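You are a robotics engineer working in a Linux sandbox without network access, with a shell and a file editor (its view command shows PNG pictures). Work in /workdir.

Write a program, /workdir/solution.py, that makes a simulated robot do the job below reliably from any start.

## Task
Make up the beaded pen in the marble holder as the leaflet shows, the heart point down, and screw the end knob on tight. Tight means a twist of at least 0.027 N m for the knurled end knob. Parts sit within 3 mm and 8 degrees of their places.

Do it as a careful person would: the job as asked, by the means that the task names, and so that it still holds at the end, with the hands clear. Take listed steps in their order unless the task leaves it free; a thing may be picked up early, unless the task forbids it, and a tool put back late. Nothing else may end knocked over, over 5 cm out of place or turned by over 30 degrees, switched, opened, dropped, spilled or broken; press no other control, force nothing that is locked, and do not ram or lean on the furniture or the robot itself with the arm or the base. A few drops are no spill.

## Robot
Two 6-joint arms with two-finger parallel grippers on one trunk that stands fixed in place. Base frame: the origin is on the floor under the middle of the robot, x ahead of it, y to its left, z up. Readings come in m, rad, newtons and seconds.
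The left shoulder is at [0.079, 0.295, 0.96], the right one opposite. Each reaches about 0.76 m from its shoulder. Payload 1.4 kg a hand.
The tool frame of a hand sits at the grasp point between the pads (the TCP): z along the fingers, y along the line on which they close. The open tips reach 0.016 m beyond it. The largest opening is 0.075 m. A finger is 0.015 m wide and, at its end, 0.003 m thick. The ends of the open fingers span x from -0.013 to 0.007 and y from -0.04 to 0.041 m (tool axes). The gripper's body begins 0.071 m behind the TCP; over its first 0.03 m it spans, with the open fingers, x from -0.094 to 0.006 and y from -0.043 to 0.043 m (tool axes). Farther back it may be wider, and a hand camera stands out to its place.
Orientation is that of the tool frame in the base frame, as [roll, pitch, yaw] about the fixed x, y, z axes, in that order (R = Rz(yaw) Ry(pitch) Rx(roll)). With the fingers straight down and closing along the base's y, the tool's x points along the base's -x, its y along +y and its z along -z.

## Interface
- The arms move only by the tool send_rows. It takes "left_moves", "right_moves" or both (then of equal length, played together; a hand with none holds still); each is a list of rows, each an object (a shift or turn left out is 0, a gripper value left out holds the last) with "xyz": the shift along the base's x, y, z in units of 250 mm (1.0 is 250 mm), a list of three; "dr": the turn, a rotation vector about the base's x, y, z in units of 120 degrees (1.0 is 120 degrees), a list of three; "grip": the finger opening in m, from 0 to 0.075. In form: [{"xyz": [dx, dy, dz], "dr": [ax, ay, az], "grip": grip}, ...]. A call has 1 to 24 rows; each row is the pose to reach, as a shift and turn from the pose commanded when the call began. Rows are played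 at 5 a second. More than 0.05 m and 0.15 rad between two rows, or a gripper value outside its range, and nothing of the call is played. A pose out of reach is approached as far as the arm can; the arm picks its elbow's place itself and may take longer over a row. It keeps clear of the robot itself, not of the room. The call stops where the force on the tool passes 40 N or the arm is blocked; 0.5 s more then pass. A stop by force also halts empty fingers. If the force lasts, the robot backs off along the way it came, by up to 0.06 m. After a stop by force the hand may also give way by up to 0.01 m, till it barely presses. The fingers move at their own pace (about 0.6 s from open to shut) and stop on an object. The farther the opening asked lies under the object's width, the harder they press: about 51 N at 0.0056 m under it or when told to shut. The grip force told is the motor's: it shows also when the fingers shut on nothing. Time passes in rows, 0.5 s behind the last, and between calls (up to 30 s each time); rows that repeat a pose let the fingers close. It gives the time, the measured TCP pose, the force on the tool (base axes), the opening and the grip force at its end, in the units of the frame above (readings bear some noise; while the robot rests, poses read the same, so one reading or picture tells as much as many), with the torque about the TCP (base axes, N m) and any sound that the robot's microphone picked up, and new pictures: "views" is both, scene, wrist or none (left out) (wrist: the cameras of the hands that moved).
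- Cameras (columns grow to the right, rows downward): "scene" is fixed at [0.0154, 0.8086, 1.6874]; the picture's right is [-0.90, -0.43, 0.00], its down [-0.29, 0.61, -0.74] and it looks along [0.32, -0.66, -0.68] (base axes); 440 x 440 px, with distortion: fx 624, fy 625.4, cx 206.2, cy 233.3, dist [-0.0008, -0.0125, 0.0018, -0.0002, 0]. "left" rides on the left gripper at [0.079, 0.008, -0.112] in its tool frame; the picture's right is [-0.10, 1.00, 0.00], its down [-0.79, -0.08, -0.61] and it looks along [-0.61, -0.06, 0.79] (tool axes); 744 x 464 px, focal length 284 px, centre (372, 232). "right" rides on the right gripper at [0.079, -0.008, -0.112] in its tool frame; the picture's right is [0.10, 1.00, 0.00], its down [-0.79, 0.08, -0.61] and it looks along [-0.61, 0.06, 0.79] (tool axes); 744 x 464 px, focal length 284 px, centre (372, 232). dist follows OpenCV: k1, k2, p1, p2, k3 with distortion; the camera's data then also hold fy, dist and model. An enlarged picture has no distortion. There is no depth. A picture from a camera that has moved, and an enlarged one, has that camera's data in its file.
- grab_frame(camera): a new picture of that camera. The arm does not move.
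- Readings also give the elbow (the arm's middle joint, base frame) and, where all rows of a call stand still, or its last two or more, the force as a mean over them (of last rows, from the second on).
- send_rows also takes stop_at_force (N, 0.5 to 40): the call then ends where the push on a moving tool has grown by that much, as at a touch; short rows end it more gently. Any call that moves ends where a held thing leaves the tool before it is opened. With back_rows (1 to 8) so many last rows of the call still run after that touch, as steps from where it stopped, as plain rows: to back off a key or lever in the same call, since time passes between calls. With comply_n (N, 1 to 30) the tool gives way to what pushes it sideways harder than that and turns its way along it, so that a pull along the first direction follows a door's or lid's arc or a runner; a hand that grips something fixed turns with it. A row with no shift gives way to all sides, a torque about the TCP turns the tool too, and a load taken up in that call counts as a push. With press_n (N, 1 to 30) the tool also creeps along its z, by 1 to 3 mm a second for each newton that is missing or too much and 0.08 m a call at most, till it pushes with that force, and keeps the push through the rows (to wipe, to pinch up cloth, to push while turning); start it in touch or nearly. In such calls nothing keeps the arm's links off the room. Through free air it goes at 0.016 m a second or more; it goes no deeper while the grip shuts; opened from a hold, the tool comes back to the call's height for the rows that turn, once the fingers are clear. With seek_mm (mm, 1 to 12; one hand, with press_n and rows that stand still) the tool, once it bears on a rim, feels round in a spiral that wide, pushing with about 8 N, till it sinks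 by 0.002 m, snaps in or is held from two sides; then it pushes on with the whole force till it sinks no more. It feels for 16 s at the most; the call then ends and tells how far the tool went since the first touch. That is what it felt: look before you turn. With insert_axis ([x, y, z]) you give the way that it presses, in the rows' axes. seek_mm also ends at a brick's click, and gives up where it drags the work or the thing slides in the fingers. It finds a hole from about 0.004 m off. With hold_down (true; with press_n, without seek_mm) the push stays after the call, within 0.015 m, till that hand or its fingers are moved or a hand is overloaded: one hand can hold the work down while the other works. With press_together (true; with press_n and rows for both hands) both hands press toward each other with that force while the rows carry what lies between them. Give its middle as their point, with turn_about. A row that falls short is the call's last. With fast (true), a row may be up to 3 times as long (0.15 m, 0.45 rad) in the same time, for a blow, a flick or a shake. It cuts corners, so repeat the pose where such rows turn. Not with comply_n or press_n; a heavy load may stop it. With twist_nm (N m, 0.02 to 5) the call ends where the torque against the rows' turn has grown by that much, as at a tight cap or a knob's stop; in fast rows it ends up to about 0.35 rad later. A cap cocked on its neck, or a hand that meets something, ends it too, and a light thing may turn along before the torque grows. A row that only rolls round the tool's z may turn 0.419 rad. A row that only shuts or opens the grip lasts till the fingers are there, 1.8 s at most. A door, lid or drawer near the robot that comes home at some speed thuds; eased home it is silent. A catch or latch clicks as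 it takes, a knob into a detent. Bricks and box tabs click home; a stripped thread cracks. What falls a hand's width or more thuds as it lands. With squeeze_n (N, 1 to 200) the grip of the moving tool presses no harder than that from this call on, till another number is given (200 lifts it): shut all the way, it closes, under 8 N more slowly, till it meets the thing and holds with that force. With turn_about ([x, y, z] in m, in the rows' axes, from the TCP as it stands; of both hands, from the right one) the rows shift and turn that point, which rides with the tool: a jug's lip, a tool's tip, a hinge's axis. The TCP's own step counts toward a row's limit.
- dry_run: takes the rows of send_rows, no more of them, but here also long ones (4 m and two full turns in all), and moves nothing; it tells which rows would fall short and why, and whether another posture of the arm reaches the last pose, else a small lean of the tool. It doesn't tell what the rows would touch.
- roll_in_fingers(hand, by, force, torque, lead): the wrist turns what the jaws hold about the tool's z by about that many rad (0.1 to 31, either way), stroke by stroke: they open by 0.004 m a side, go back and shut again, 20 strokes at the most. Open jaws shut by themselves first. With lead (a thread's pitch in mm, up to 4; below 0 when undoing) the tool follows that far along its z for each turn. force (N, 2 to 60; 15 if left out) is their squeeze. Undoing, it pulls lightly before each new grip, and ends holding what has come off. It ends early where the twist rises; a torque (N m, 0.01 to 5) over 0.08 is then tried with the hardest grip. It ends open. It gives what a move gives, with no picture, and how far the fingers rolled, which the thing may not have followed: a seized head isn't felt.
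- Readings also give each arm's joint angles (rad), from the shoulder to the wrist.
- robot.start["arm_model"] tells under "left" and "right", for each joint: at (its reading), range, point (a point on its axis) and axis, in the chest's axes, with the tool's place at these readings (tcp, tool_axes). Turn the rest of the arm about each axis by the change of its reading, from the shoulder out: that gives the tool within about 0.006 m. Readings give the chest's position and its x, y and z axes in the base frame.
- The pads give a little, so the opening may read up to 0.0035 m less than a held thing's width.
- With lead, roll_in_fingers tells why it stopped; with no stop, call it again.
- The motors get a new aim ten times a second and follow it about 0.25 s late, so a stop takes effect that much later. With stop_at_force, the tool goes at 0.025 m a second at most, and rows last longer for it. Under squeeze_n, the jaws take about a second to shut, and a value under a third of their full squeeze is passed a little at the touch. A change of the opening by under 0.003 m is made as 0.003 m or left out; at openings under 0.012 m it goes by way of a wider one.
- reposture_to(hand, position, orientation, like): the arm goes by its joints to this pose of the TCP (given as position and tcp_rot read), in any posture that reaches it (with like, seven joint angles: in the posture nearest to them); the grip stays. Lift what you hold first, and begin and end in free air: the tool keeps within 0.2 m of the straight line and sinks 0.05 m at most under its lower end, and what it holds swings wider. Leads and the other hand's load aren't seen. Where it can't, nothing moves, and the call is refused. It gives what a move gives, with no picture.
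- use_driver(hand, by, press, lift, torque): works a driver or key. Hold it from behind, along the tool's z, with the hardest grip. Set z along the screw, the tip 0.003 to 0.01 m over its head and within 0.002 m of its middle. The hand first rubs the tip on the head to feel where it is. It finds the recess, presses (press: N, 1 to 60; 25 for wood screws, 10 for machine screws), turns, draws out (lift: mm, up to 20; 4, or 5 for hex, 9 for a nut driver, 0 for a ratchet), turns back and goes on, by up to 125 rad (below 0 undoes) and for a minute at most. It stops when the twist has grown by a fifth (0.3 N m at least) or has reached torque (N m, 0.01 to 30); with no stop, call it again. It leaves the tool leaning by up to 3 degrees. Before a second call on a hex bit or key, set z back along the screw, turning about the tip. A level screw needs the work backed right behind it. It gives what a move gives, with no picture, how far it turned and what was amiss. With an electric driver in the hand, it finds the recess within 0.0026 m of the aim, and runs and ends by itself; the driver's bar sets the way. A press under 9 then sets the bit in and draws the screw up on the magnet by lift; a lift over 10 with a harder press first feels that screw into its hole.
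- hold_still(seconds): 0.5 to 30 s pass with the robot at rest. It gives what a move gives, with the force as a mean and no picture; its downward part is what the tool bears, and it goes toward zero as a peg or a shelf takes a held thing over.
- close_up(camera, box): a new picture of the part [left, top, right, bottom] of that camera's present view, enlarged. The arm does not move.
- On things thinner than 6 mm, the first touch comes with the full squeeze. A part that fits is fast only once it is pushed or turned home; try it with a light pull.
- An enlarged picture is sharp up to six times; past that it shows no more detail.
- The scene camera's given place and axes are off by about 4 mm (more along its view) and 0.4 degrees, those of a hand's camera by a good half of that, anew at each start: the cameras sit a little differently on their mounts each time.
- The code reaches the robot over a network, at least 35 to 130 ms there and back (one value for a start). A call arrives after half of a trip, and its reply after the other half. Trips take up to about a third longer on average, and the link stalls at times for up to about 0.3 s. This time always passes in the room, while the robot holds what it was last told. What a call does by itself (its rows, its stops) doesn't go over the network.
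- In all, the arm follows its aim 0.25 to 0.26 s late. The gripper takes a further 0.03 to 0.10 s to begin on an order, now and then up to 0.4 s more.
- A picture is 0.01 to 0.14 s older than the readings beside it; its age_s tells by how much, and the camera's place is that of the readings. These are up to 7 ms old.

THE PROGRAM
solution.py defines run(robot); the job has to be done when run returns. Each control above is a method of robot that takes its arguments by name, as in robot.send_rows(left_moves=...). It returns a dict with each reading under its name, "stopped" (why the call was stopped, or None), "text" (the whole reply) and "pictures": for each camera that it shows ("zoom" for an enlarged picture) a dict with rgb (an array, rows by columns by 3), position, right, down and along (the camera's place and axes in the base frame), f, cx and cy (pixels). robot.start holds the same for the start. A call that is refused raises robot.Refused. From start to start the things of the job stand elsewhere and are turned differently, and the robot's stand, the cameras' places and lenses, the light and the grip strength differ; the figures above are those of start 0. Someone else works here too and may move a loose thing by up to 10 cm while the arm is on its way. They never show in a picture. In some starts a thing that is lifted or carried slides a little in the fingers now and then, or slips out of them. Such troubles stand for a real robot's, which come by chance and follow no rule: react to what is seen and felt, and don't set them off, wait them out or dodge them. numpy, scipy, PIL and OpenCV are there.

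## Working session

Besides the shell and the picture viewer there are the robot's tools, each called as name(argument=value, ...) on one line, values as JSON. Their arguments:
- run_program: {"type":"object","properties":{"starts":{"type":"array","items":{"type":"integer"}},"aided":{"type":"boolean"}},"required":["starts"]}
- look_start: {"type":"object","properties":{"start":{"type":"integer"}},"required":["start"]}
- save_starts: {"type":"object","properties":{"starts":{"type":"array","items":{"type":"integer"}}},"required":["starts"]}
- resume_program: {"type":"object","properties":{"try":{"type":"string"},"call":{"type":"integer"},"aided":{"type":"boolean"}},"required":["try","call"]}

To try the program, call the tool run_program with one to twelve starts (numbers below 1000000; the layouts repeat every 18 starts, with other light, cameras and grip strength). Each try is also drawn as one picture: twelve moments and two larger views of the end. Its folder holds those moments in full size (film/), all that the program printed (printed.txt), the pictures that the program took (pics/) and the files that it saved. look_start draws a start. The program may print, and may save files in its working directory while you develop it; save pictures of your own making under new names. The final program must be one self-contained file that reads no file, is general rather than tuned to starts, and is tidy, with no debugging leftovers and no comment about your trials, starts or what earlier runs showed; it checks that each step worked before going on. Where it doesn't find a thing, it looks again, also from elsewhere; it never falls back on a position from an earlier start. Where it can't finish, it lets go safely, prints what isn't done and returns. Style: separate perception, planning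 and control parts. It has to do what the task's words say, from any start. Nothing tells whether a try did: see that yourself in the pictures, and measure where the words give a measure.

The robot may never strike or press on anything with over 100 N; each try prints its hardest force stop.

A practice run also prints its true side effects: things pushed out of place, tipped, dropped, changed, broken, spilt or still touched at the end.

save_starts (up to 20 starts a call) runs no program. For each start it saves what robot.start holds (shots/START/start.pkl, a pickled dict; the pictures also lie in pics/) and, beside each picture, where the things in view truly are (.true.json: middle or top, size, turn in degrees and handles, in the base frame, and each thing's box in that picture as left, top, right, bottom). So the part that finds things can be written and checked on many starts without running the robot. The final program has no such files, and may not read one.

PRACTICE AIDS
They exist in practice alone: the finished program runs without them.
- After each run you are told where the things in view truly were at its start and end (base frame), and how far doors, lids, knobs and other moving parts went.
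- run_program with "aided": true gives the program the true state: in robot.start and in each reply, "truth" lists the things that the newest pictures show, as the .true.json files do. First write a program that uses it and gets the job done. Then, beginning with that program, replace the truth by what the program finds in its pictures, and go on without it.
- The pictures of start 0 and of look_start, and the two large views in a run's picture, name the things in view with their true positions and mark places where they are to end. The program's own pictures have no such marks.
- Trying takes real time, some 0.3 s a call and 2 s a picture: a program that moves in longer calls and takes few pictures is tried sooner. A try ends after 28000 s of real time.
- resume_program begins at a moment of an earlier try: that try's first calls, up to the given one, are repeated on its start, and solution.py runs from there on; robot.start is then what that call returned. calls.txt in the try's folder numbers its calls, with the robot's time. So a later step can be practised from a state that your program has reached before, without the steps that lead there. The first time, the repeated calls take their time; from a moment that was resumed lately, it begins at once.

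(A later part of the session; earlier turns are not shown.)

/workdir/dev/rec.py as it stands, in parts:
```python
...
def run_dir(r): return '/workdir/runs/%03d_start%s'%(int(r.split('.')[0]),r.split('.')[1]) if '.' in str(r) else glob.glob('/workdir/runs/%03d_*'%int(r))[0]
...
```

```bash
cd /workdir && cat src/45_grasp.py
```

```text
# =============================================================================
# Planning: grasps, and where a held part goes
# =============================================================================

STANDOFF = 0.04         # the last stretch before a grasp or a release is straight down
HOVER = 0.010           # between a part and the pen or the holder while it is lined up
FIRST_HOVER = 0.03      # likewise, before it is known how the part sits in the fingers
INSERTION = 0.026       # of the barrel into the socket before it is let go
FIRST_TURN = np.radians(30)     # of the knob before it is let go
FLIP = rot([np.pi, 0, 0])


@dataclass(eq=False)
class Grasp:
    planner: Planner
    load: Load
    flip: np.ndarray        # from the part's frame as it was found to its frame as it is held
    opening: float
    cost: float

    def tool_pose(self, part):
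        return self.load.tool_pose(part.p, part.R @ self.flip)

    def load_at(self, part, p, opening):
        """What the hand holds after shutting to that opening at that place."""
        planned_p, R = self.tool_pose(part)
        if not (-0.006 if part.kind.is_ball else -0.0045) < opening - self.load.width < 0.002:
            raise Setback(f"the fingers have not got the {part.kind.name} properly")
        return replace(self.load, offset=self.load.offset + (planned_p - p) @ R * [1, 0, 1], picked_with=R, picked_at=p)


def pad_point(R, height, opening):
    """Where to take a point at that height over a surface, as deep between the pads as the tips allow; or None."""
    lean = np.clip(-R[2, 0] / np.sin(np.radians(25)), -1, 1)
    for depth in PAD_DEPTHS:
        pad = np.array([0.001 + 0.33 * lean * (depth - 0.007), 0, depth])
        if height + ((fingertips(opening) - pad) @ R[2]).min() > 0.0002:
            return pad
    return None


def holds_for_pen(part):
    """Ways to hold a part with the jaws across its bore, as (flip, tool rotation, point, width, drawback)."""
    kind = part.kind
    grips, tilts, flips = combinations_of(kind.grips, kind.tilts, [np.eye(3), FLIP][:1 + kind.reversible])
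    R = part.R @ flips @ tool_rotation(np.radians(grips[:, 0]), np.radians(tilts))
    drawbacks = grips[:, 3] + 0.6 * R[:, 2, 1] ** 2 + ((tilts - (68 if kind is BARREL else 25)) / 50) ** 2
    return zip(flips, R, part.p + grips[:, 2:3] * part.axis, grips[:, 1], drawbacks)


def loose_holds(part):
    """Ways to hold a part that are good enough to move it elsewhere on the table.

    A heart that stands on its head is best taken across its width by a slanting hand, which can lay it on its face.
    """
    kind, standing = part.kind, abs(part.axis[2]) > 0.9
    any_way = kind.is_ball or standing
    yaws = np.arange(0, 360, 90 if kind in (HEART, BARREL) else 15)
    leans = (0, -10, 10) if kind.is_ball else (0,)
    reach = 0.022 if kind is BARREL else 0.003
    middle = part.at(kind.grips[-1][2] if standing or kind is BARREL else 0.0)
    for yaw, tilt, lean in np.radians(combinations_of(yaws, (-15, 0, 10, 15, 20, 30, 40, 47), leans)).T:
        R = tool_rotation(heading(part.R[:, 1]) + yaw, tilt) @ rot([lean, 0, 0])
        width = np.ptp(part.points @ R[:, 1])
        askew = 0 if any_way else 1.5 * abs(np.sin(2 * yaw)) + 0.3 * abs(R[:, 1] @ part.axis)
        stays_inverted = part.axis[2] < -0.9 and (width < 0.02 or 0 <= tilt < np.radians(25))
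        for aside in (0,) if any_way else (0, -1, 1):
            if width < 0.04:
                drawback = askew + 0.3 * abs(aside) + 2 * abs(lean) + 3 * stays_inverted
                yield np.eye(3), R, middle + aside * reach * np.cross(R[:, 1], UP), width, drawback


def candidate_grasps(planner, part, holds, floor):
    """Each hold whose fingertips stay above the floor, with roomy and with snug jaws, cheapest first."""
    grasps = []
    for flip, R, point, width, drawback in holds:
        if R[2, 2] > -0.55 or abs(R[2, 1]) > 0.55:
            continue
        swerve = abs(wrap(np.arctan2(-R[0, 1], R[1, 1]) - heading(point - planner.base)))
        for spare, snugness in ((0.012, 0.0), (0.006, 0.25)):
            pad = pad_point(R, point[2] - floor, width + spare)
            if pad is not None and swerve < 2.3:
                load = Load(part.kind, pad + (part.p - point) @ R, R.T @ part.R @ flip, width, R)
                cost = drawback + snugness + 30 * (pad[2] - PAD_DEPTHS[0]) + 0.15 * swerve
                grasps.append(Grasp(planner, load, flip, round(width + spare, 3), cost))
    return sorted(grasps, key=lambda grasp: grasp.cost)


def find_grasps(planner, scene, part, holds, other_arm, onward_cost=lambda load: 0.0, worst=np.inf):
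    """The cheapest holds that the arm can take without touching anything else, best first."""
    support = scene.support(part)
    if support and part.kind is BARREL:
        floor, sunk = part.foot - REST_BED, 0.0
    else:       # the map is taken to be out by as much as the part's foot is off its support
        floor, sunk = part.foot, (support.top if support else scene.table) - part.foot
    around = scene.obstacles(without=(part, support)) + SURROUNDINGS + [other_arm]
    lifts = (sunk + np.array([0, 0.3, 1]) * STANDOFF)[:, None, None] * UP
    waiting, found = candidate_grasps(planner, part, holds, floor), []
    while waiting and waiting[0].cost < min([worst] + [grasp.cost for grasp in found]):
        batch, waiting = waiting[:48], waiting[48:]
        p, R = map(np.array, zip(*(grasp.tool_pose(part) for grasp in batch)))
        joints, strain = planner.postures(p + lifts, R)
        for opening in {grasp.opening for grasp in batch}:
            chosen = np.flatnonzero(np.isfinite(strain.max(0)) & [grasp.opening == opening for grasp in batch])
            if len(chosen):
                gaps = planner.gap(joints[:, chosen], around, opening).min(0)
                clear = (gaps > -SPHERE_MARGIN) & (planner.gap(joints[0, chosen], [ground(floor + sunk)], opening) > 0)
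                tight = clear & (gaps < 0.001)
                if tight.any():
                    trimmed = planner.gap(joints[:, chosen[tight]], around, opening, trim=SPHERE_MARGIN)
                    clear[tight] = trimmed.min(0) > 0.0005
                for k, gap in zip(chosen[clear], gaps[clear]):
                    cost = batch[k].cost + strain[:, k].max() + 1.5 * max(1 - gap / 0.009, 0) ** 2
                    if cost < worst and np.isfinite(onward_cost(batch[k].load)):
                        found.append(replace(batch[k], cost=cost + onward_cost(batch[k].load)))
    return sorted(found, key=lambda grasp: grasp.cost)


def target_of(scene, kind, count):
    """Where a part goes on: the point that its lower end has to pass, and how far past that it is carried."""
    if kind is BARREL:
        return scene.holder, INSERTION
    return scene.pen.at(ROD_TOP), 0.002 if kind is KNOB else ROD_TOP - stack_top(count) - 0.003


def pose_over(scene, load, count, turn, gap):
    """The tool pose that holds the load's lower end that far over the rod's end or the socket."""
    lean = PLUMB if load.kind is BARREL else turn_onto(UP, scene.pen.axis)
    target = target_of(scene, load.kind, count)[0]
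    return load.tool_pose(target + (gap + load.kind.height / 2) * lean[:, 2], lean @ turn)


def plan_delivery(planner, scene, load, count, other_arm):
    """The cost and the part's rotation of the best way to bring a load to the pen or the holder."""
    kind = load.kind
    target, travel = target_of(scene, kind, count)
    turns = spin(scene.socket_yaw + np.arange(6) * np.pi / 3 if kind is BARREL else np.radians(np.arange(0, 360, 10)))
    p, R = pose_over(scene, load, count, turns, np.array([FIRST_HOVER, 0, -travel])[:, None, None])
    joints, strain = planner.postures(p, R)
    costs = strain.max(0) + 0.3 * np.abs(wrap(heading(np.cross(R[:, :, 1], UP)) - heading(target - planner.base)))
    chosen = np.flatnonzero(np.isfinite(costs))
    if len(chosen):
        around = scene.obstacles(without=(scene.pen,)) + SURROUNDINGS + [ground(scene.table), other_arm]
        gap = planner.gap(joints[:, chosen], around, load.width + 0.012).min(0)
        costs[chosen] += np.where(gap > 0.004, np.maximum(1 - gap / 0.02, 0) ** 2, np.inf)
    if kind is KNOB:
        costs = np.maximum(costs, np.roll(costs, round(np.degrees(FIRST_TURN) / 10)))
    return costs.min(), turns[costs.argmin()]


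def free_spots(scene):
    """Places on the bare table, among the known things and well clear of each."""
    known = [np.atleast_2d(block.corners)[:, :2] for block in scene.blocks if block.top < scene.table + HOLDER_HEIGHT]
    known += [point[:2] for point in [scene.holder] + scene.soundings + [p.p for p in scene.parts if p.identified]]
    hull = cv2.convexHull(np.vstack(known).astype(np.float32))[:, 0]
    room = ndimage.distance_transform_edt(scene.bare)[::10, ::10] * CELL
    spots = GRID[::10, ::10][room > 0.025]
    spots = np.column_stack([spots, np.full(len(spots), scene.table + 0.002)])
    apart = np.min([thing.gap(spots) for thing in scene.obstacles()], 0)
    return spots[(apart > 0.03) & (Block(hull.astype(float), 0.015, 0.0).aside(spots) < 0)]


def release_turns(load):
    """Tool rotations that set a load down as it lay, a round bead in any steady way, or a heart on its face."""
    as_it_lay = spin(np.radians(np.arange(0, 360, 30))) @ load.picked_with
    turns = tool_rotation(*combinations_of(np.radians(np.arange(-150, 181, 30)), np.radians([-25, -10, 10, 30, 45])))
    if load.kind.is_ball:
        turns = np.vstack([as_it_lay, turns])
        slope = np.abs(turns[:, 2] @ load.turn[:, 2])
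        return turns[(slope > np.cos(np.radians(14))) | (slope < np.cos(np.radians(60)))]
    on_face = (load.kind is HEART) & (np.abs(turns[:, 2] @ load.turn[:, 1]) > np.cos(np.radians(38)))
    return np.vstack([as_it_lay, turns[on_face]])


def at_rest(part):
    """A part as it will lie once it is let go."""
    if part.kind.is_ball:
        return replace(part, R=np.eye(3) if abs(part.axis[2]) > 0.9 else lying_along(upward(part.axis)))
    if part.kind is HEART and abs(part.R[2, 1]) > 0.7:
        return replace(part, R=turn_onto(upward(part.R[:, 1]), UP) @ part.R)
    return part


def plan_put_downs(planner, scene, load, other_arm):
    """Ways to set a load down on the table, as (cost, tool pose, part), best first."""
    spots, turns = free_spots(scene), release_turns(load)
    if not len(spots) or not len(turns):
        return []
    spots, R = combinations_of(spots[np.argsort(norm(spots[:, :2] - [0.42, 0.05]))[:60:2]], turns)
    lowest = np.vstack([load.offset + load.kind.points @ load.turn.T, fingertips(load.width + 0.008)])
    p = spots - apply(R, load.offset)
    p[:, 2] = scene.table - (R[:, 2] @ lowest.T).min(1)
    joints, strain = planner.postures(np.array([p + 0.002 * UP, p + STANDOFF * UP]), R)
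    chosen = np.flatnonzero(np.isfinite(strain.max(0)))
    if not len(chosen):
        return []
    around = scene.obstacles() + SURROUNDINGS + [other_arm]
    gap = planner.gap(joints[:, chosen], around, load.width + 0.012, load).min(0)
    under = planner.gap(joints[0, chosen], [ground(scene.table)], load.width + 0.008)
    ways = []
    for k in chosen[(gap > 0.008) & (under > 0)]:
        held = load.part(p[k], R[k])
        part = at_rest(held)
        fall = abs(abs(part.axis[2]) - abs(held.axis[2]))
        cost = strain[:, k].max() + 3 * norm(spots[k, :2] - [0.42, 0.05]) + 0.5 * (1 - part.axis[2]) + 0.5 * fall
        ways.append((cost, (p[k] + (scene.table_at(p[k]) - scene.table) * UP, R[k]), part))
    return sorted(ways, key=lambda way: way[0])


class FetchPlan:
    """Works out which arm takes a part and how, and whether the part must first be moved to a better place."""

    DETOUR = 1.2        # the cost of setting a part down and taking it again
    ANOTHER = 8.0       # the cost of a part that then lies in the open but needs yet another detour

    def __init__(self, planners, scene, count):
        self.scene, self.count, self.deliveries = scene, count, {}
        self.arms = [(one, other.parked_obstacle) for one, other in (planners, planners[::-1])]

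    def delivery_cost(self, planner, other_arm, load):
        key = (planner, *np.round(load.turn[:, 2], 2), round(load.width, 4))
        if key not in self.deliveries:
            self.deliveries[key] = plan_delivery(planner, self.scene, load, self.count, other_arm)[0]
        return self.deliveries[key]

    def direct(self, scene, part):
        """The cost and the grasp of the best way straight to the pen."""
        best = (np.inf, None)
        for planner, other_arm in sorted(self.arms, key=lambda arm: norm(arm[0].base - part.p)):
            onward = functools.partial(self.delivery_cost, planner, other_arm)
            for grasp in find_grasps(planner, scene, part, holds_for_pen(part), other_arm, onward, best[0])[:1]:
                best = min(best, (grasp.cost, grasp), key=lambda way: way[0])
        return best

    def detours(self, scene, part):
        """Some ways by way of a free spot, as (cost, grasp, tool pose at the spot). The part is taken in that scene."""
        emptied = replace(self.scene, parts=[other for other in self.scene.parts if other is not part])
        for planner, other_arm in self.arms:
            grasps = find_grasps(planner, scene, part, loose_holds(part), other_arm)
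            for grasp in grasps[:12:3] if part.kind.is_ball else grasps[:1]:
                tried = set()
                for cost, pose, moved in plan_put_downs(planner, emptied, grasp.load, other_arm):
                    way = (*np.round(1.6 * moved.axis), *np.round(moved.p[:2] / 0.12))
                    if way not in tried and len(tried) < (4 if part.kind.is_ball else 14):
                        tried.add(way)
                        onward = min(self.direct(emptied, moved)[0], self.ANOTHER)
                        yield self.DETOUR + 0.5 * (grasp.cost + cost) + onward, grasp, pose

    def best(self, part, may_detour):
        """The grasp, and the tool pose at which to set the part down if it cannot go straight to the pen."""
        cost, grasp = self.direct(self.scene, part)
        ways = [(cost, grasp, None)]
        if cost > self.DETOUR + 0.8 and (may_detour or grasp is None):
            ways += self.detours(self.scene, part)
        cost, grasp, pose = min(ways, key=lambda way: way[0])
        if np.isinf(cost):
            raise Setback(f"there is no way to take the {part.kind.name}")
        return grasp, pose


def plan_clearing(planners, scene, part):
    """The grasp and the put-down pose for a part that the standing pen would make hard to take; else None."""
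    later = replace(scene, pen=standing_pen(scene.holder))
    plan = FetchPlan(planners, later, BEADS.index(part.kind) if part.kind in BEADS else len(BEADS))
    cost = plan.direct(later, part)[0]
    if cost < plan.DETOUR + 0.8:
        return None
    return min([(cost, None)] + [(cost, way) for cost, *way in plan.detours(scene, part)], key=lambda way: way[0])[1]


def plan_strokes(planner, scene, other_arm):
    """The best clockwise sweep for turning the knob: its cost, the tool's rotations along it, and the pad point."""
    around = scene.obstacles(without=(scene.pen,)) + SURROUNDINGS + [ground(scene.table), other_arm]
    knob = scene.pen.at(KNOB_SEAT + KNOB.grips[0][2])
    yaws = heading(knob - planner.base) + np.radians(np.arange(110, -111, -10))
    best = (np.inf, None, None)
    for tilt in np.radians([10, 20, 30, 40, 50, 60]):
        R = tool_rotation(yaws, tilt)
        pad = pad_point(R[0], 0.0065, 0.014)
        joints, strains = planner.postures(knob - R @ pad + np.array([0, STANDOFF])[:, None, None] * UP, R)
        strain = np.where(planner.gap(joints[0], around, 0.03) < 0.015, np.inf, strains.max(0))
        for steps in range(4, 11):
            for first in range(len(yaws) - steps):
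                sweep, off_centre = slice(first, first + steps + 1), abs(first + steps / 2 - len(yaws) // 2)
                cost = strain[sweep].max() + 6 / steps + 0.5 * tilt + 0.01 * off_centre
                if cost < best[0]:
                    best = (cost, R[sweep], pad)
    return best
```

```bash
cd /workdir && cat src/60_job.py
```

```text
# =============================================================================
# The job
# =============================================================================

ORDER = (BARREL,) + BEADS + (KNOB,)
MOST_SETBACKS = 14
PINCH = 0.003       # by which the fingers close on a round bead, which is soft
TOUCH = 0.004       # by which the fingertips are aimed below the table, to be sure to get down round a low part


class Job:
    """The leaflet's steps. After any setback the table is mapped anew and the work goes on from what is seen."""

    def __init__(self, robot):
        self.crew = Crew(robot)
        self.screwing = Screwing(self.crew)
        self.placed = 0             # so many parts of ORDER are seen to be in place
        self.unconfirmed = False    # the next one has been brought there, and may have been left in place too
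        self.tight = False
        self.attempts = 0           # to deliver the part in hand
        self.views = {}             # the pictures by which each loose part was identified

    @property
    def scene(self):
        return self.crew.scene

    @property
    def beads_on(self):
        return int(np.clip(self.placed - 1, 0, len(BEADS)))

    @property
    def mishaps(self):
        """What a step may raise; the last two come of pictures to which nothing can be fitted."""
        return Setback, self.crew.arms[0].robot.Refused, ValueError, cv2.error

    def run(self):
        for _ in range(MOST_SETBACKS):
            try:
                self.crew.withdraw()
                self.take_stock()
                while self.placed < len(ORDER):
                    self.deliver(self.fetch(ORDER[self.placed]))
                self.tighten()
                self.crew.withdraw()
                print("The pen is made up and its knob is tight.")
                return
            except self.mishaps as setback:
                print("Setback:", setback)
                for arm in self.crew.arms:
                    arm.planner.shunned.append(arm.joints)
        self.give_up()

    def give_up(self):
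        steps = [self.crew.withdraw] + [functools.partial(self.put_down, arm) for arm in self.crew.arms if arm.load]
        for step in steps + [self.crew.withdraw]:
            try:
                step()
            except self.mishaps as setback:
                print("Setback:", setback)
        missing = [f"the {kind.name} is not in place" for kind in ORDER[self.placed:]]
        missing += ["the knob is not tight"] * (not self.tight)
        print("Not done:", "; ".join(missing) or "the hands are not clear")

    # ---- Knowing where things are

    def take_stock(self):
        """Map the table, and find the socket or the pen exactly."""
        self.unconfirmed &= not any(arm.load for arm in self.crew.arms)
        self.crew.survey(with_pen=self.placed > 0 or self.unconfirmed)
        scene = self.scene
        if scene.pen:
            views = self.crew.inspect([scene.pen.at(-0.03), scene.pen.at(ROD_TOP + KNOB.height)], 0.015, scene.pen)
            self.read_pen(views, slack=0.0005)
            return
        scene.holder, scene.socket_yaw = locate_socket(self.crew.inspect(scene.holder, 0.02), scene.holder, fewest=2)
        self.placed, self.unconfirmed = 0, False
        scene.soundings.append(scene.holder - HOLDER_HEIGHT * UP)
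        self.clear_holder()

    def read_pen(self, views, slack):
        """Locate the pen, and count the part that was last let go if it shows in its place."""
        scene, kind = self.scene, ORDER[min(self.placed, len(ORDER) - 1)]
        scene.pen, views = locate_pen(views, scene.pen, self.beads_on, slack=slack)
        scene.holder = scene.pen.at(MOUTH_LEVEL)
        if self.unconfirmed:
            seat = seat_of(kind, self.beads_on)
            height = seat if kind is BARREL else height_on_pen(views, scene.pen, kind, seat)
            self.unconfirmed = False
            if height is None or abs(height - seat) > 0.004:
                return False
            self.placed += 1
        return True

    def examine(self, sighting):
        """Look closely at a sighting, and put what is found there in its place."""
        scene = self.scene
        points = [sighting.at(-0.1), sighting.at(0.1)] if sighting.kind is BARREL else sighting.p
        views = self.crew.inspect(points, 0.022)
        part = identify(views, sighting)
        scene.parts.remove(sighting)
        if part is None or any(other.identified and norm(other.p - part.p) < 0.008 for other in scene.parts):
            return
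        scene.parts = [other for other in scene.parts if other.identified
                       or part.block.aside(other.p) > 0.004 and not other.kind is part.kind is BARREL] + [part]
        self.views[part] = views
        if part.kind is not BARREL and not scene.support(part):
            scene.soundings.append(np.r_[part.p[:2], part.foot])

    def find(self, kind):
        while True:
            for part in self.scene.parts:
                if part.identified and part.kind is kind:
                    return part
            sightings = [part for part in self.scene.parts if not part.identified and part.kind.colour == kind.colour]
            if not sightings:
                raise Setback(f"the {kind.name} is not to be seen")
            self.examine(sightings[0])

    # ---- Taking parts up and setting them down

    def clear_holder(self):
        """Move those parts away from the holder that could hardly be taken once the pen stands in it."""
        def near_holder():
            return [part for part in self.scene.parts
                    if part.kind is not BARREL and norm((part.p - self.scene.holder)[:2]) < 0.11]

        if any(arm.load for arm in self.crew.arms):
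            return
        while sightings := [part for part in near_holder() if not part.identified]:
            self.examine(sightings[0])
        for part in near_holder():
            way = plan_clearing(self.crew.planners, self.scene, part)
            if way:
                self.put_down(self.pick(way[0], part), way[1])

    def fetch(self, kind):
        """Get a part into one hand in such a way that it can go to its place. Returns that arm."""
        for arm in self.crew.arms:
            if arm.load and arm.load.kind is kind and self.attempts < 2:
                return arm
            if arm.load:
                self.put_down(arm)
        for detours in range(4):
            part = self.find(kind)
            grasp, spot = FetchPlan(self.crew.planners, self.scene, self.beads_on).best(part, may_detour=not detours)
            arm = self.pick(grasp, part)
            if spot is None:
                return arm
            self.put_down(arm, spot)
        raise Setback(f"the {kind.name} cannot be held in a useful way")

    def pick(self, grasp, part):
        arm, kind = self.crew.arms[self.crew.planners.index(grasp.planner)], part.kind
        self.crew.park(arm.partner)
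        arm.open(grasp.opening)
        p, R = grasp.tool_pose(part)
        self.crew.travel(arm, p + STANDOFF * UP, R)
        arm.settle(p + 0.022 * UP, R, tolerance=0.002)
        view = arm.zoom(part.points, 0.012)
        found = relocate(self.views[part] + [view], part)
        if found is None and sight_gap(part.p, view.place - part.p, self.scene.obstacles(without=self.scene.parts)) < 0:
            found = part
        if found is None or norm(found.p - part.p) > 0.010:
            raise Setback(f"the {kind.name} is not where it lay")
        p, R = grasp.tool_pose(found)
        arm.settle(p + 0.012 * UP, R, tolerance=0.001)
        on_table = kind is not BARREL and (p + fingertips(grasp.opening) @ R.T)[:, 2].min() < found.foot + 0.002
        arm.move(p - TOUCH * on_table * UP, R, step=0.004, free=False)
        if not on_table:
            arm.settle(p, R, tolerance=0.0012, tries=2)
        if kind.is_ball:
            arm.pinch(grasp.load.width - PINCH)
        else:
            arm.shut(kind.squeeze)
        self.scene.parts.remove(part)
        arm.load, self.attempts = grasp.load_at(found, arm.pose[0], arm.opening), 0
        arm.shift(STANDOFF * UP, step=0.01, free=False)
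        return arm

    def put_down(self, arm, pose=None):
        """Set the load down on the table at this tool pose; else at any free spot, or back where it was taken."""
        self.crew.park(arm.partner)
        if pose is None and arm.load.kind is not BARREL:
            ways = plan_put_downs(arm.planner, self.scene, arm.load, arm.partner.planner.parked_obstacle)
            pose = ways[0][1] if ways else None
        p, R = pose or (arm.load.picked_at, arm.load.picked_with)
        self.crew.travel(arm, p + STANDOFF * UP, R)
        arm.settle(p + 0.01 * UP, R, tolerance=0.001)
        if pose:
            p = p + (self.scene.table_at(p) - 0.001 - arm.load.part(p, R).foot) * UP
        arm.move(p, R, step=0.003, free=False)
        part = arm.load.part(*arm.pose)
        self.scene.parts.append(part.as_sighting())
        arm.open(arm.load.width + 0.010)
        arm.shift(STANDOFF * UP, step=0.01, free=False)

    # ---- Putting parts on

    def deliver(self, worker):
        """Bring the worker's load to its place, let go, and see that it is there."""
        kind, self.attempts = worker.load.kind, self.attempts + 1
        self.crew.park(worker.partner)
        cost, turn = plan_delivery(worker.planner, self.scene, worker.load, self.beads_on,
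                                   worker.partner.planner.parked_obstacle)
        if np.isinf(cost):
            raise Setback(f"the {kind.name} cannot be brought to its place as it is held")
        target, travel = target_of(self.scene, kind, self.beads_on)
        self.crew.travel(worker, *self.pose_over(worker, turn, FIRST_HOVER))
        self.unconfirmed = True
        self.post_watcher(worker, target, self.pose_over(worker, spin(-FIRST_TURN * (kind is KNOB)) @ turn, -travel))
        if kind is BARREL:
            self.insert_barrel(worker, turn)
        elif kind is KNOB:
            self.start_knob(worker, turn)
        else:
            self.thread_bead(worker, turn)
        self.let_go(worker)
        self.scene.pen = self.scene.pen or standing_pen(self.scene.holder)
        if not self.read_pen(self.watch(worker), slack=[0.0001, 0.002]):
            self.unconfirmed = True
            raise Setback(f"the {kind.name} does not show on the pen")
        self.crew.rise(worker)

    def let_go(self, worker):
        worker.open(worker.load.width + 0.02)
        worker.shift(0.025 * UP, step=0.008, free=False)

    def post_watcher(self, worker, target, lowest):
        """Find a place from which the idle hand's camera makes out both the load and its target."""
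        reason = "it cannot get near"
        for _ in self.crew.watch_posts(worker, target, lowest):
            try:
                self.measure(worker)
                return
            except Setback as setback:
                reason = setback
        raise Setback(f"the {worker.partner.side} camera has no view of the work: {reason}")

    def pose_over(self, worker, turn, gap):
        return pose_over(self.scene, worker.load, self.beads_on, turn, gap)

    def watch(self, worker):
        """Pictures of the work by the working hand and by the watching one."""
        pen = self.scene.pen
        points = [pen.at(-0.005), pen.at(ROD_TOP + 0.005)] if pen else [self.scene.holder]
        if worker.load:
            points.append(worker.load.part(*worker.pose).at(COLLAR_TOP))
        return [arm.zoom(points, 0.012) for arm in (worker, worker.partner)]

    def measure(self, worker):
        """Locate the load and its target. Returns where the load's lower end is from the target, across and along."""
        scene, load, (p, R) = self.scene, worker.load, worker.pose
        whole = close = self.watch(worker)
        if load.kind is not BARREL:
            close = [arm.zoom(load.part(p, R).points, 0.014) for arm in (worker, worker.partner)]
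        part, close = locate_load(close, load)
        load.offset, load.turn = (part.p - p) @ R, R.T @ part.R
        views = [view.displaced(fitted.place - view.place) for view, fitted in zip(whole, close)]
        if load.kind is BARREL:
            if part.foot > scene.holder[2] + 0.007:
                mouth = locate_socket(views, scene.holder, fewest=1)[0]
                if norm(mouth - scene.holder) > 0.010:
                    raise Setback("the holder is not where it stood")
                scene.holder = mouth
            offset = part.at(-ROD_TOP) - scene.holder
        else:
            scene.pen = locate_pen(views, scene.pen, self.beads_on, part)[0]
            offset = (part.at(-load.kind.height / 2) - scene.pen.at(ROD_TOP)) @ scene.pen.R
        return norm(offset[:2]), offset[2]

    def insert_barrel(self, worker, turn):
        for _ in range(5):
            worker.settle(*self.pose_over(worker, turn, HOVER), tolerance=0.0012, tries=2)
            if self.measure(worker)[0] < 0.002:
                break
        else:
            raise Setback("the barrel cannot be lined up")
        for twist in np.radians([0, 8, -8, 16, -16, 24, -24]):
            worker.move(*self.pose_over(worker, spin(twist) @ turn, -INSERTION), step=0.004,
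                        pivot=worker.load.offset, free=False)
            across, along = self.measure(worker)
            if along < 0.005 - INSERTION:
                return
            if across > 0.005 or along > -0.005:
                break
        raise Setback("the barrel does not go into the socket")

    def line_up(self, worker, turn):
        """Hover the load so that the shoulder alone will bring it onto the rod. Returns how far over the rod it is."""
        load, standing, joints = worker.load, self.scene.pen, None
        for attempt in range(10):
            if joints is None:
                joints, reached = worker.model.joints_for(*self.pose_over(worker, turn, 0.0), worker.joints)
                if not reached or joints[ELBOW] < LEAST_BEND:
                    break
                worker.swing_to(worker.raised(joints, 1.7 * HOVER))
                joints = worker.raised(joints, HOVER)
            worker.swing_to(joints)
            along = self.measure(worker)[1]
            part, pen = load.part(*worker.pose), self.scene.pen
            if along < 0.003 and pen.p[2] > standing.p[2] + 0.005:
                worker.dip(pen.p[2] - standing.p[2])
                self.let_go(worker)
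                raise Setback(f"the {load.kind.name} sticks on the rod")
            miss, joints = worker.landing(part.at(-load.kind.height / 2), pen.at(ROD_TOP))
            askew = angle_between(part.axis, pen.axis) > np.radians(3.5) or norm(joints - worker.joints) > 0.025
            if askew or not 0.4 * HOVER < along < 1.7 * HOVER:
                joints = None
            elif miss < 0.0008 + 0.00008 * attempt:
                return along
        raise Setback(f"the {load.kind.name} cannot be lined up")

    def thread_bead(self, worker, turn):
        load = worker.load
        for _ in range(4):
            worker.dip(self.line_up(worker, turn) + 0.008)
            across, along = self.measure(worker)
            if across < 0.002 and along > -0.004:
                worker.dip(0.006)
                across, along = self.measure(worker)
            if across < 0.003 and along < -0.004:
                travel = target_of(self.scene, load.kind, self.beads_on)[1] - load.overhang
                worker.move(*self.pose_over(worker, turn, -travel), step=0.005, free=False)
                return
            worker.dip(along - HOVER)
        raise Setback(f"the {load.kind.name} does not go onto the rod")

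    def start_knob(self, worker, turn):
        """Set the knob on the rod and give it a first turn."""
        self.screwing.turned = 0.0
        for _ in range(4):
            along, standing = self.line_up(worker, turn), self.scene.pen
            try:
                worker.dip(along + 0.004)
                if self.thread_holds(worker, standing):
                    self.scene.pen = standing
                    worker.move(*self.pose_over(worker, spin(-FIRST_TURN) @ turn, -0.001), step=0.002,
                                pivot=worker.load.offset, free=False)
                    return
            except Setback:
                if worker.load:         # taking the knob away might draw the pen out of the holder
                    self.let_go(worker)
                raise
        raise Setback("the knob does not go onto the rod")

    def thread_holds(self, worker, standing):
        """Pull lightly at the knob, till it comes away or lifts the pen a little."""
        for lift in (0.010, 0.005, 0.005):
            worker.dip(-lift)
            if self.measure(worker)[1] > 0.003:
                return False
            if self.scene.pen.p[2] > standing.p[2] + 0.003:
                break
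        return True

    def tighten(self):
        if not self.tight:
            self.placed, self.unconfirmed = len(ORDER) - 1, True        # after a setback the knob is looked for again
            self.screwing.run()
            self.placed, self.unconfirmed, self.tight = len(ORDER), False, True


def run(robot):
    Job(robot).run()
```

```bash
cd /workdir && cat src/40_plan.py src/17_obstacles.py; cat dev/q1.py
```

```text
# =============================================================================
# Planning: free space, routes and places to look from
# =============================================================================

FULL_OPENING = 0.075
TRAVEL_GAP, ARM_GAP = 0.025, 0.035      # kept from all things when travelling, and on top of that from the other arm
# Near the ends of a route less room will do: at most so much there, and so much more for each metre from there.
NARROWS = ((TRAVEL_GAP, 0.2), (0.013, 0.07), (0.007, 0.03))
LEAST_BEND = 0.52                       # rad at the elbow; in a straighter arm the joints' friction reads as a crash
SPHERE_MARGIN = 0.004                   # by which the spheres that stand for a hand reach past it, away from the tips
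SURROUNDINGS = [Block(box_points(0.31, 1.4, 0, 0)[:4], 0.0, 0.90),          # the robot's own stand
                Wall(np.array([0, 0.62, 0]), np.array([0, -1.0, 0])),       # bounds of the room that the arms may use
                Wall(np.array([0, -0.62, 0]), np.array([0, 1.0, 0]))]

# Poses of the left hand from which the table is mapped: x, y, z, and yaw, tilt and lean in degrees.
SURVEY_POSES = ((0.28, 0.36, 1.02, 10, 5, 0), (0.39, 0.34, 0.95, -45, 25, 0), (0.38, 0.24, 1.02, 35, 25, -15),
                (0.28, 0.18, 0.94, -10, 22, 20), (0.39, 0.12, 0.93, 30, 20, 0), (0.37, 0.06, 1.02, -60, 5, -10),
                (0.30, 0.00, 0.96, 0, 5, 0), (0.38, -0.05, 0.98, -30, 30, 15))


def ground(height):
    return Block(np.zeros(2), 10.0, height)


def sight_gap(target, offsets, screens):
    """How far the lines of sight to the target, from cameras at those offsets, pass from the screens."""
    line = target + np.multiply.outer(np.linspace(0.1, 0.9, 33), offsets)
    return np.min([thing.gap(line).min(0) for thing in screens], 0)


@functools.cache
def hand_spheres(millimetres):
    """Rows of x, y, z and radius that fill the fingers and their rail, finely at the tips."""
    spheres = []
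    for piece, (spacing, radius) in zip(hand_pieces(millimetres / 1000),
                                        2 * [(0.004, 0.0), (0.011, 0.003), (0.025, 0.006)] + [(0.032, 0.008)]):
        corners = piece.reshape(2, 2, 2, 3)
        blends = [np.linspace([1, 0], [0, 1], 1 + int(np.ceil(norm(np.diff(corners, axis=k)).max() / spacing)))
                  for k in range(3)]
        centres = np.einsum("ai,bj,ck,ijkx->abcx", *blends, corners).reshape(-1, 3)
        spheres.append(np.column_stack([centres, np.full(len(centres), radius)]))
    return np.vstack(spheres)


@dataclass(eq=False)
class OtherArm:
    """The other arm as an obstacle."""

    centres: np.ndarray
    radii: np.ndarray

    def gap(self, points, radii=0.0):
        reach = self.radii[:, None] + np.max(radii) + ARM_GAP + FAR
        near = np.all((points > (self.centres - reach).min(0)) & (points < (self.centres + reach).max(0)), -1)
        gaps = np.full(points.shape[:-1], np.inf)
        gaps[near] = (cdist(points[near], self.centres) - self.radii).min(1) - ARM_GAP
        return np.minimum(gaps - radii, FAR)


class Planner:
    """Finds postures and routes for one arm. A hand is described by its opening and its load, if any."""

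    def __init__(self, model):
        self.model = model
        self.base = model.chain.points[0]
        self.mirror = np.sign(self.base[1])
        self.shunned = []       # postures in which something went wrong
        self.parked = model.joints_for(np.array([0.24, 0.40 * self.mirror, 1.0]), tool_rotation(0, 0))[0]

    def parked_obstacle(self):
        return self.as_obstacle(self.parked)

    def survey_postures(self, lowest, stray):
        """stray, from -1 to 1, shifts and turns all the poses a little."""
        for x, y, z, *angles in SURVEY_POSES:
            yaw, tilt, lean = np.radians(angles) * [self.mirror, 1, self.mirror]
            R = tool_rotation(yaw + 0.15 * stray, tilt) @ rot([lean, 0, 0])
            joints, reached = self.model.joints_for(np.array([x, (y + 0.03 * stray) * self.mirror, max(z, lowest)]), R)
            if reached:
                yield joints

    def postures(self, p, R, seed=None):
        """Joints for tool poses, and a cost that grows as they get awkward and is infinite where they fail."""
        q, reached = self.model.joints_for(p, R, seed)
        limits = self.model.chain.limits
        room = np.minimum(q - limits[:, 0], limits[:, 1] - q).min(-1)
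        strain = np.max([0 * room, (0.28 - room) / 0.22, 2 - q[..., ELBOW] / LEAST_BEND, (q[..., ELBOW] - 2.3) / 0.55,
                         (np.abs(q[..., WRIST[1]] - np.pi / 2) - 0.8) / 0.55], 0)
        doubt = sum(np.maximum(1 - norm(q - posture) / 0.5, 0) for posture in self.shunned)
        return q, np.where(reached & (strain < 1), strain ** 2 + doubt, np.inf)

    def spheres(self, joints, opening, load=None, coarse=False):
        """Centres and radii of spheres that cover the arm and its load."""
        p, R, points, _ = self.model.forward(np.asarray(joints))
        hand = ([(-0.044, 0, -0.07, 0.07), (-0.012, 0, -0.015, 0.025 + opening / 2)] if coarse
                else hand_spheres(round(1000 * opening)))
        camera = self.model.mount_place + [0.008, 0, -0.008]
        local = [hand, [(-0.044, 0, z, 0.035) for z in (-0.105, -0.135, -0.165, -0.195)],
                 [(*camera, 0.022)], [(x, 0, camera[2], 0.012) for x in (0.005, 0.025, 0.045, 0.062)]]
        if load:
            reach, radius = (ROD_TOP - 0.003, 0.006) if load.kind is BARREL else (0, norm(load.kind.points).max())
            heights = np.arange(-reach, reach + 1e-3, 0.019)
            local.append([(*(load.offset + z * load.turn[:, 2]), radius) for z in heights])
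        local = np.vstack(local)
        links = [(1, 2, share, 0.05) for share in ((0, 0.25, 0.5, 0.75) if coarse else (0.75,))]
        links += [(2, 3, share, 0.05) for share in (0, 0.2, 0.4, 0.6, 0.8)] + [(3, 4, share, 0.042) for share in (0, 1)]
        centres = [(1 - share) * points[..., a, :] + share * points[..., b, :] for a, b, share, _ in links]
        return (np.concatenate([p[..., None, :] + local[:, :3] @ np.swapaxes(R, -1, -2), np.stack(centres, -2)], -2),
                np.r_[local[:, 3], [link[3] for link in links]])

    def as_obstacle(self, joints, opening=FULL_OPENING, load=None):
        """This arm in one or more postures, for the other arm to keep clear of."""
        centres, radii = self.spheres(joints, opening, load, coarse=True)
        return OtherArm(centres.reshape(-1, 3), np.broadcast_to(radii, centres.shape[:-1]).ravel())

    def gap(self, joints, obstacles, opening, load=None, trim=0.0):
        """For each posture, how far the arm stays from the obstacles, with its spheres made smaller by trim."""
        centres, radii = self.spheres(joints, opening, load)
        radii = np.maximum(radii - trim, 0)
        return np.min([thing.gap(centres, radii).min(-1) for thing in obstacles], 0).clip(None, FAR)

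    def stations(self):
        """A stock of easy postures over the table, with their camera's place and axes."""
        x, y, z, yaw, tilt = np.random.default_rng(0).uniform([0.18, -0.45, 0.82, -1.3, -0.1],
                                                              [0.62, 0.50, 1.08, 1.3, 1.2], (12000, 5)).T
        p = np.column_stack([x, y, z])
        R = tool_rotation(heading(p - self.base) + yaw, tilt)
        q, cost = self.postures(p, R)
        return (q[cost < 0.4], *self.model.camera(p[cost < 0.4], R[cost < 0.4]))

    def route(self, start, goal, obstacles, opening, load=None):
        """Postures between which the joints can run straight from start to goal, by the roomiest way; or None."""
        ends = np.array([start, goal])
        end_places, end_gaps = self.model.pose(ends)[0], self.gap(ends, obstacles, opening, load)

        def clear(joints, narrowest, widening):
            from_ends = norm(self.model.pose(joints)[0][:, None] - end_places)
            needed = (np.minimum(end_gaps - 0.003, narrowest) + widening * from_ends).min(1).clip(None, TRAVEL_GAP)
            return self.gap(joints, obstacles, opening, load) >= needed

        ways = (self.search(ends, lambda joints: clear(joints, *narrows)) for narrows in NARROWS)
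        return next(filter(None, ways), None)

    def search(self, ends, clear):
        """The shortest way between two postures on which all postures are clear, or None."""
        def passable(a, b):
            return clear(np.linspace(a, b, 3 + int(np.abs(b - a).max() / 0.03))).all()

        if passable(*ends):
            return [ends[1]]
        vias = [self.parked]
        for q, p, R in zip(ends, *self.model.pose(ends)):
            homeward = level(heading(self.base - p))
            up, back = combinations_of([0.04, 0.09, 0.16], [0 * UP, 0.05 * homeward, 0.12 * homeward, -0.06 * R[:, 2]])
            lifted, cost = self.postures(p + up[:, None] * UP + back, np.broadcast_to(R, (len(up), 3, 3)), q)
            vias += list(lifted[np.isfinite(cost)])
        stock = self.stations[0]
        vias = np.vstack([vias, stock[np.argsort(cdist(stock, ends).sum(1))[:800:16]]])
        nodes = np.vstack([ends, vias[clear(vias)]])
        places = self.model.pose(nodes)[0]
        lengths, checked = cdist(places, places) + 0.1 * cdist(nodes, nodes) + 0.08, {}
        while len(checked) < 250:
            total, before = dijkstra(lengths, indices=1, return_predecessors=True)
            if np.isinf(total[0]):
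                break
            way = [0]
            while way[-1] != 1:
                way.append(before[way[-1]])
            for a, b in zip(way, way[1:]):
                if (a, b) not in checked:
                    checked[a, b] = passable(nodes[a], nodes[b])
                if not checked[a, b]:
                    lengths[a, b] = lengths[b, a] = np.inf
                    break
            else:
                return list(nodes[way[1:]])
        return None

    def outlooks(self, target, screens):
        """Stations whose camera sees the target past the fingers and the screens, and its offset from the target."""
        joints, places, axes = self.stations
        right, down, depth = np.einsum("ni,nij->jn", target - places, axes)
        framed = (depth > 0.13) & (np.abs(right) < 0.8 * depth) & (np.abs(down + 0.45 * depth) < 0.17 * depth)
        joints, offsets = joints[framed], places[framed] - target
        free = sight_gap(target, offsets, screens) > 0.005
        return joints[free], offsets[free]

    def viewpoints(self, target, now, earlier, obstacles, screens, opening, load=None):
        """Postures for a close look at the target, best first, well off the earlier cameras' lines of sight."""
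        joints, offsets = self.outlooks(target, screens)
        steepness = angle_between(offsets, UP) - np.radians(52 if earlier else 38)
        cost = 6 * np.abs(norm(offsets) - 0.2) + np.abs(steepness) + 0.12 * norm(joints - now)
        for place in earlier:
            cost += 3 * np.maximum(np.radians(50) - angle_between(offsets, place - target), 0)
        order = np.argsort(cost)[:40]
        return [joints[k] for k in order if self.gap(joints[k], obstacles, opening, load) > TRAVEL_GAP]

    def watchpoints(self, target, part, worker_view, now, obstacles, screens):
        """Postures from which a part in the other hand and the target below it show best, each from another side.

        The line of sight has to cross that of the other hand's camera, and yet to pass between its fingers.
        """
        joints, offsets = self.outlooks(target, screens)
        across = np.abs(np.sin(heading(offsets) - heading(worker_view.place - target)))
        steep = np.maximum(np.radians(55) - angle_between(offsets, UP), 0)
        merit = across / np.maximum(norm(offsets), 0.25) * np.exp(-steep - 0.05 * norm(joints - now))
        sectors = np.round(heading(offsets) / np.radians(8))
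        order = np.concatenate([[]] + [np.flatnonzero(sectors == sector)[np.argsort(-merit[sectors == sector])[:12]]
                                       for sector in set(sectors[across > 0.5])]).astype(int)
        order = order[self.gap(joints[order], obstacles, FULL_OPENING) > TRAVEL_GAP] if len(order) else order
        below, best = target + turned_solid([(4, 0), (4, -30)], 6), {}
        for k in order:
            if len(best.setdefault(sectors[k], [])) < 4:
                view = View(self.model, joints[k], FULL_OPENING, None, worker_view.hands[0])
                merit[k] *= bulk_in_sight(view, part) * np.mean(~hidden(view, below, hand_solids(view))) ** 2
                best[sectors[k]].append(k)
        chosen = [max(ks, key=lambda k: merit[k]) for ks in best.values()]
        return [joints[k] for k in sorted(chosen, key=lambda k: -merit[k]) if merit[k] > 0]
def box_points(length, width, bottom, top):
    return np.array([(x * length / 2, y * width / 2, z)
                     for z in (bottom, top) for x, y in ((1, 1), (-1, 1), (-1, -1), (1, -1))])


BOARD = box_points(0.136, 0.100, 0.0, 0.010)
BOARD_PEGS = np.array([(x, y, 0.017) for x in (-0.046, 0.0, 0.046) for y in (-0.028, 0.028)])
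REST_HEIGHT, REST_BED = 0.020, 0.009        # REST_BED: from the barrel down to the pen rest's plate
FAR = 0.04                                  # larger gaps are not told apart
PLUMB = rot([0, 0.014, 0])                  # to the sagging arms, upright things seem to lean away by this turn

# The tape dispenser about its middle, with its pink blade toward -x: corners, margin and height of each piece.
DISPENSER_SIDE, DISPENSER_HEIGHT = 0.107, 0.082
DISPENSER_BLADE = np.linspace([-0.044, -0.028, 0], [-0.044, 0.024, 0], 14)
DISPENSER = ((box_points(0.105, 0.110, 0, 0)[:4], 0.004, 0.019), (DISPENSER_BLADE[[0, -1]], 0.013, 0.036),
             (box_points(0.045, 0.024, 0, 0)[:4] + [0.017, 0.039, 0], 0.009, DISPENSER_HEIGHT))


@dataclass(eq=False)
class Block:
    """An upright obstacle over a convex footprint, given by its corners and a rounding radius."""

    corners: np.ndarray
    radius: float
    top: float

    def aside(self, points):
        """Level distance of each point from the footprint; below zero inside."""
        corners = np.atleast_2d(self.corners) @ np.array([1, 1j, 0])[:self.corners.shape[-1]]
        offsets = (points[..., 0] + 1j * points[..., 1])[..., None] - corners
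        sides = np.roll(corners, -1) - corners
        shares = offsets * sides.conj() / np.maximum(np.abs(sides) ** 2, 1e-12)
        inside = (shares.imag > 0).all(-1) | (shares.imag < 0).all(-1)
        return np.abs(offsets - shares.real.clip(0, 1) * sides).min(-1) * np.where(inside, -1, 1) - self.radius

    def gap(self, points, radii=0.0):
        """Distance of each point or sphere from the block; below zero inside."""
        corners, margin = np.atleast_2d(self.corners), self.radius + radii + FAR
        near = points[..., 2] < self.top + radii + FAR
        for k in (0, 1):
            near &= (points[..., k] > corners[:, k].min() - margin) & (points[..., k] < corners[:, k].max() + margin)
        aside, above = self.aside(points[near]), points[near][:, 2] - self.top
        gaps = np.full(points.shape[:-1], np.inf)
        gaps[near] = np.where((aside > 0) & (above > 0), np.hypot(aside, above), np.maximum(aside, above))
        return np.minimum(gaps - radii, FAR)


@dataclass(eq=False)
class Wall:
    """A sheet and all that is behind it."""

    middle: np.ndarray
    normal: np.ndarray
    half_width: float = np.inf

    def gap(self, points, radii=0.0):
        along = unit(np.cross(self.normal, UP))
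        beside = np.abs(points @ along - self.middle @ along) - self.half_width
        return np.maximum(points @ self.normal - self.middle @ self.normal, beside) - radii


@dataclass(eq=False)
class Part:
    """A part and where it is. While it is only sighted, its kind is a guess from its colour."""

    kind: Kind
    p: np.ndarray
    R: np.ndarray = field(default_factory=lambda: np.eye(3))
    identified: bool = False

    @property
    def points(self):
        return self.p + self.kind.points @ self.R.T

    @property
    def axis(self):
        return self.R[:, 2]

    @property
    def foot(self):
        return self.points[:, 2].min()

    def at(self, height):
        """The point on its axis at that height in its own frame."""
        return self.p + height * self.axis

    def as_sighting(self):
        return Part(BARREL, self.at(PINK_MIDDLE), self.R) if self.kind is BARREL else Part(self.kind, self.p)

    @property
    def block(self):
        points = self.points
        if self.kind is BARREL:
            return Block(np.array([self.at(-ROD_TOP), self.at(ROD_TOP)]), 0.006, points[:, 2].max())
        doubt = 0.0 if self.identified else 0.004
        return Block(self.p, norm((points - self.p)[:, :2]).max() + doubt, points[:, 2].max() + doubt)


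def standing_pen(mouth):
    return Part(BARREL, mouth - MOUTH_LEVEL * PLUMB[:, 2], PLUMB)


@dataclass(eq=False)
class Load:
    """A part in a hand: its place and turn in the tool frame, and the hand's pose when it was picked up."""

    kind: Kind
    offset: np.ndarray
    turn: np.ndarray
    width: float
    picked_with: np.ndarray
    picked_at: np.ndarray = None

    def part(self, p, R):
        return Part(self.kind, p + R @ self.offset, R @ self.turn, True)

    def tool_pose(self, p, R):
        """The pose (or poses) of the tool that gives the part this pose."""
        tool = R @ self.turn.T
        return p - tool @ self.offset, tool

    def felt_as(self, opening):
        """The opening tells whether the six-sided barrel is held by its flats or by its corners."""
        if self.kind is BARREL and (opening < 0.0103) != (self.width < 0.0103):
            self.turn, self.width = self.turn @ spin(np.pi / 6), 0.0215 - self.width

    @property
    def overhang(self):
        """How far the fingertips reach past the part's lower end."""
        return max(0.0, -((fingertips(self.width) - self.offset) @ self.turn[:, 2]).min() - self.kind.height / 2)


@dataclass(eq=False)
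class Scene:
    """What is known of the table."""

    table: float
    walls: list
    blocks: list = field(default_factory=list)
    bare: np.ndarray = None         # mask of the free table on the grid
    holder: np.ndarray = None       # the socket's mouth
    socket_yaw: float = None        # the heading of one of its flats
    parts: list = field(default_factory=list)
    pen: Part = None                # the barrel, once it stands in the holder
    soundings: list = field(default_factory=list)       # points measured on the table's top

    def obstacles(self, without=()):
        things = self.walls + self.blocks + [part.block for part in self.parts if part not in without]
        if self.holder is not None:
            things.append(Block(self.holder, HOLDER_RADIUS + 0.002, self.holder[2]))
        if self.pen and self.pen not in without:
            things.append(Block(self.pen.at(0.04), 0.014, self.pen.at(ROD_TOP + KNOB.height)[2]))
        return [thing for thing in things if thing not in without]

    def table_at(self, point):
        """The table's height as measured near a place."""
        soundings = np.array(self.soundings + [np.r_[self.holder[:2], self.table]])
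        return np.average(soundings[:, 2], weights=1 / (norm((soundings - point)[:, :2]) + 0.03) ** 2)

    def support(self, part):
        """The block on which a part lies, or None for the table."""
        under = [block for block in self.blocks if block.corners.ndim > 1 and block.aside(part.at(
            part.kind.grips[0][2])) < 0 and part.foot > (self.table + min(block.top, self.table + 0.014)) / 2]
        return min(under, key=lambda block: abs(block.top - part.foot), default=None)
from rec import *
def cp(r,n):
    j,T,c=pickle.load(open(run_dir(r)+'/cp%d.pkl'%n,'rb'));return j,T
def why(s,P,part,holds,n=8):
    support=s.support(part);sunk=(support.top if support else s.table)-part.foot
    obs=s.obstacles(without=(part,support))
    print('obstacles',[(i,type(b).__name__,mm(np.atleast_2d(b.corners).mean(0)[:2]).astype(int).tolist(),int(mm(b.top-s.table))) if isinstance(b,Block) else (i,'wall',mm(b.middle).tolist(),b.normal.round(2).tolist()) for i,b in enumerate(obs)])
    for pl in P:
        G=candidate_grasps(pl,part,list(holds),part.foot);rows=[]
        for g in G:
            p,R=g.tool_pose(part);q,st=pl.postures(p+(sunk+np.array([0,.012,.04]))[:,None]*UP,R)
            if np.isfinite(st.max()):
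                gaps=[pl.gap(q,[b],g.opening).min() for b in obs]
                rows.append((min(gaps),int(np.argmin(gaps)),gd(g),round(st.max(),2)))
        rows.sort(key=lambda r:-r[0]);print(len(G),len(rows))
        for r in rows[:n]: print('  %.1f'%(1000*r[0]),*r[1:])
if __name__=='__main__':
    j,T=cp('40.45',63);s=j.scene;P=j.crew.planners
    part=[p for p in s.parts if p.kind is PURPLE][0];print(pd(part),mm(s.holder),mm(s.table))
    why(s,P,part,list(loose_holds(part)))
    print(T['leaflet'],T['bead board'])
```

```bash
cd /workdir && ls runs/050_start215 && export OMP_NUM_THREADS=1 && cat > /tmp/q.py <<'E'
from q1 import *
import glob
print(sorted(glob.glob(run_dir('50.215')+'/cp*.pkl')))
E
cd dev && PYTHONPATH=. python3 /tmp/q.py; grep -n "holder\|socket" ../runs/050_start215/log.txt | head -20 | cut -c1-220;  grep -n "PICK pen\|holder \[" ../runs/050_start233/log.txt | cut -c1-150
```

```text
c
calls.txt
cp197.pkl
cp344.pkl
cp493.pkl
cp513.pkl
cp531.pkl
cp560.pkl
cp600.pkl
cp625.pkl
cp63.pkl
cp654.pkl
cp671.pkl
cp712.pkl
cp732.pkl
cp757.pkl
cp782.pkl
cp807.pkl
cp820.pkl
cp846.pkl
film
film.png
log.txt
pics
printed.txt
sends.pkl
solution.py
v
4:[50] scene table 735.0 holder [292. 190. 779.] pen False walls 1 blocks 14 [('pen', 390, 226, 757), ('pen', 524, 116, 757), ('pur', 460, 78, 737), ('gre', 356, 34, 742), ('hea', 288, 98, 752), ('end', 300, -42, 742), (
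5:[55]  socket [52, 55] (([291.1, 188.3, 781.2]), ([-0.9, -1.7, 2.2]), (-6)) [([0.303, 0.189, 0.762], -5)]
34:[188] scene table 735.0 holder [294. 190. 779.] pen False walls 1 blocks 12 [('pen', 408, 68, 742), ('pen', 228, -400, 742), ('pur', 458, 78, 742), ('gre', 358, 34, 742), ('hea', 288, 98, 752), ('hea', 418, 44, 737), 
35:[192]  socket [190, 192] (([291.6, 188.6, 780.2]), ([-2.4, -1.4, 1.2]), (-5)) [([0.303, 0.189, 0.762], -5)]
63:[326] scene table 735.0 holder [292. 190. 779.] pen False walls 1 blocks 15 [('pen', 392, 146, 742), ('pen', 330, -282, 757), ('pur', 458, 78, 742), ('gre', 358, 34, 742), ('hea', 288, 98, 752), ('hea', 368, 152, 737)
64:[330]  socket [328, 330] (([291.3, 187.7, 780.2]), ([-0.7, -2.3, 1.2]), (-7)) [([0.303, 0.189, 0.762], -5)]
94:[485] scene table 735.0 holder [292. 190. 779.] pen False walls 1 blocks 11 [('pen', 410, 66, 742), ('pen', 330, -282, 757), ('pur', 460, 78, 737), ('gre', 358, 34, 742), ('hea', 288, 98, 747), ('hea', 420, 44, 737), 
95:[489]  socket [487, 489] (([291.4, 187.7, 779.3]), ([-0.6, -2.3, 0.3]), (-5)) [([0.303, 0.189, 0.762], -5)]
105:[519]  socket [518, 519] (([290.3, 188.5, 780.7]), ([-1.1, 0.7, 1.4]), (-7)) [([0.303, 0.189, 0.762], -5)]
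109:[523]  socket [522, 523] (([290.4, 188.5, 780.6]), ([ 0.1, 0. , -0. ]), (-6)) [([0.303, 0.189, 0.762], -5)]
4:[50] scene table 735.0 holder [292. 190. 779.] pen False walls 1 blocks 11 [('pen', 388, 226, 757), ('pen', 524, 118, 757), ('pur', 460, 78, 737), (
10:[67] PICK pen barrel r yaw 78 tilt 46 lean 0 hold-43 w11.5 o24 gz-12.7 c0.20
16:[96] PICK pen barrel r yaw -71 tilt-25 lean 0 hold 65 w11.5 o24 gz-0.1 c0.88
104:[309] scene table 735.0 holder [292. 190. 779.] pen True walls 1 blocks 11 [('gre', 356, 34, 742), ('hea', 290, 38, 742), ('end', 300, -40, 742), Traceback (most recent call last):
  File "/tmp/q.py", line 1, in <module>
    from q1 import *
  File "/workdir/dev/q1.py", line 1, in <module>
    from rec import *
  File "/workdir/dev/rec.py", line 1, in <module>
    from devrun import *
  File "/workdir/dev/devrun.py", line 2, in <module>
    from harness import *
  File "/workdir/dev/harness.py", line 3, in <module>
    from lib import *
  File "/workdir/dev/lib.py", line 13, in <module>
    import cv2
ModuleNotFoundError: No module named 'cv2'
```

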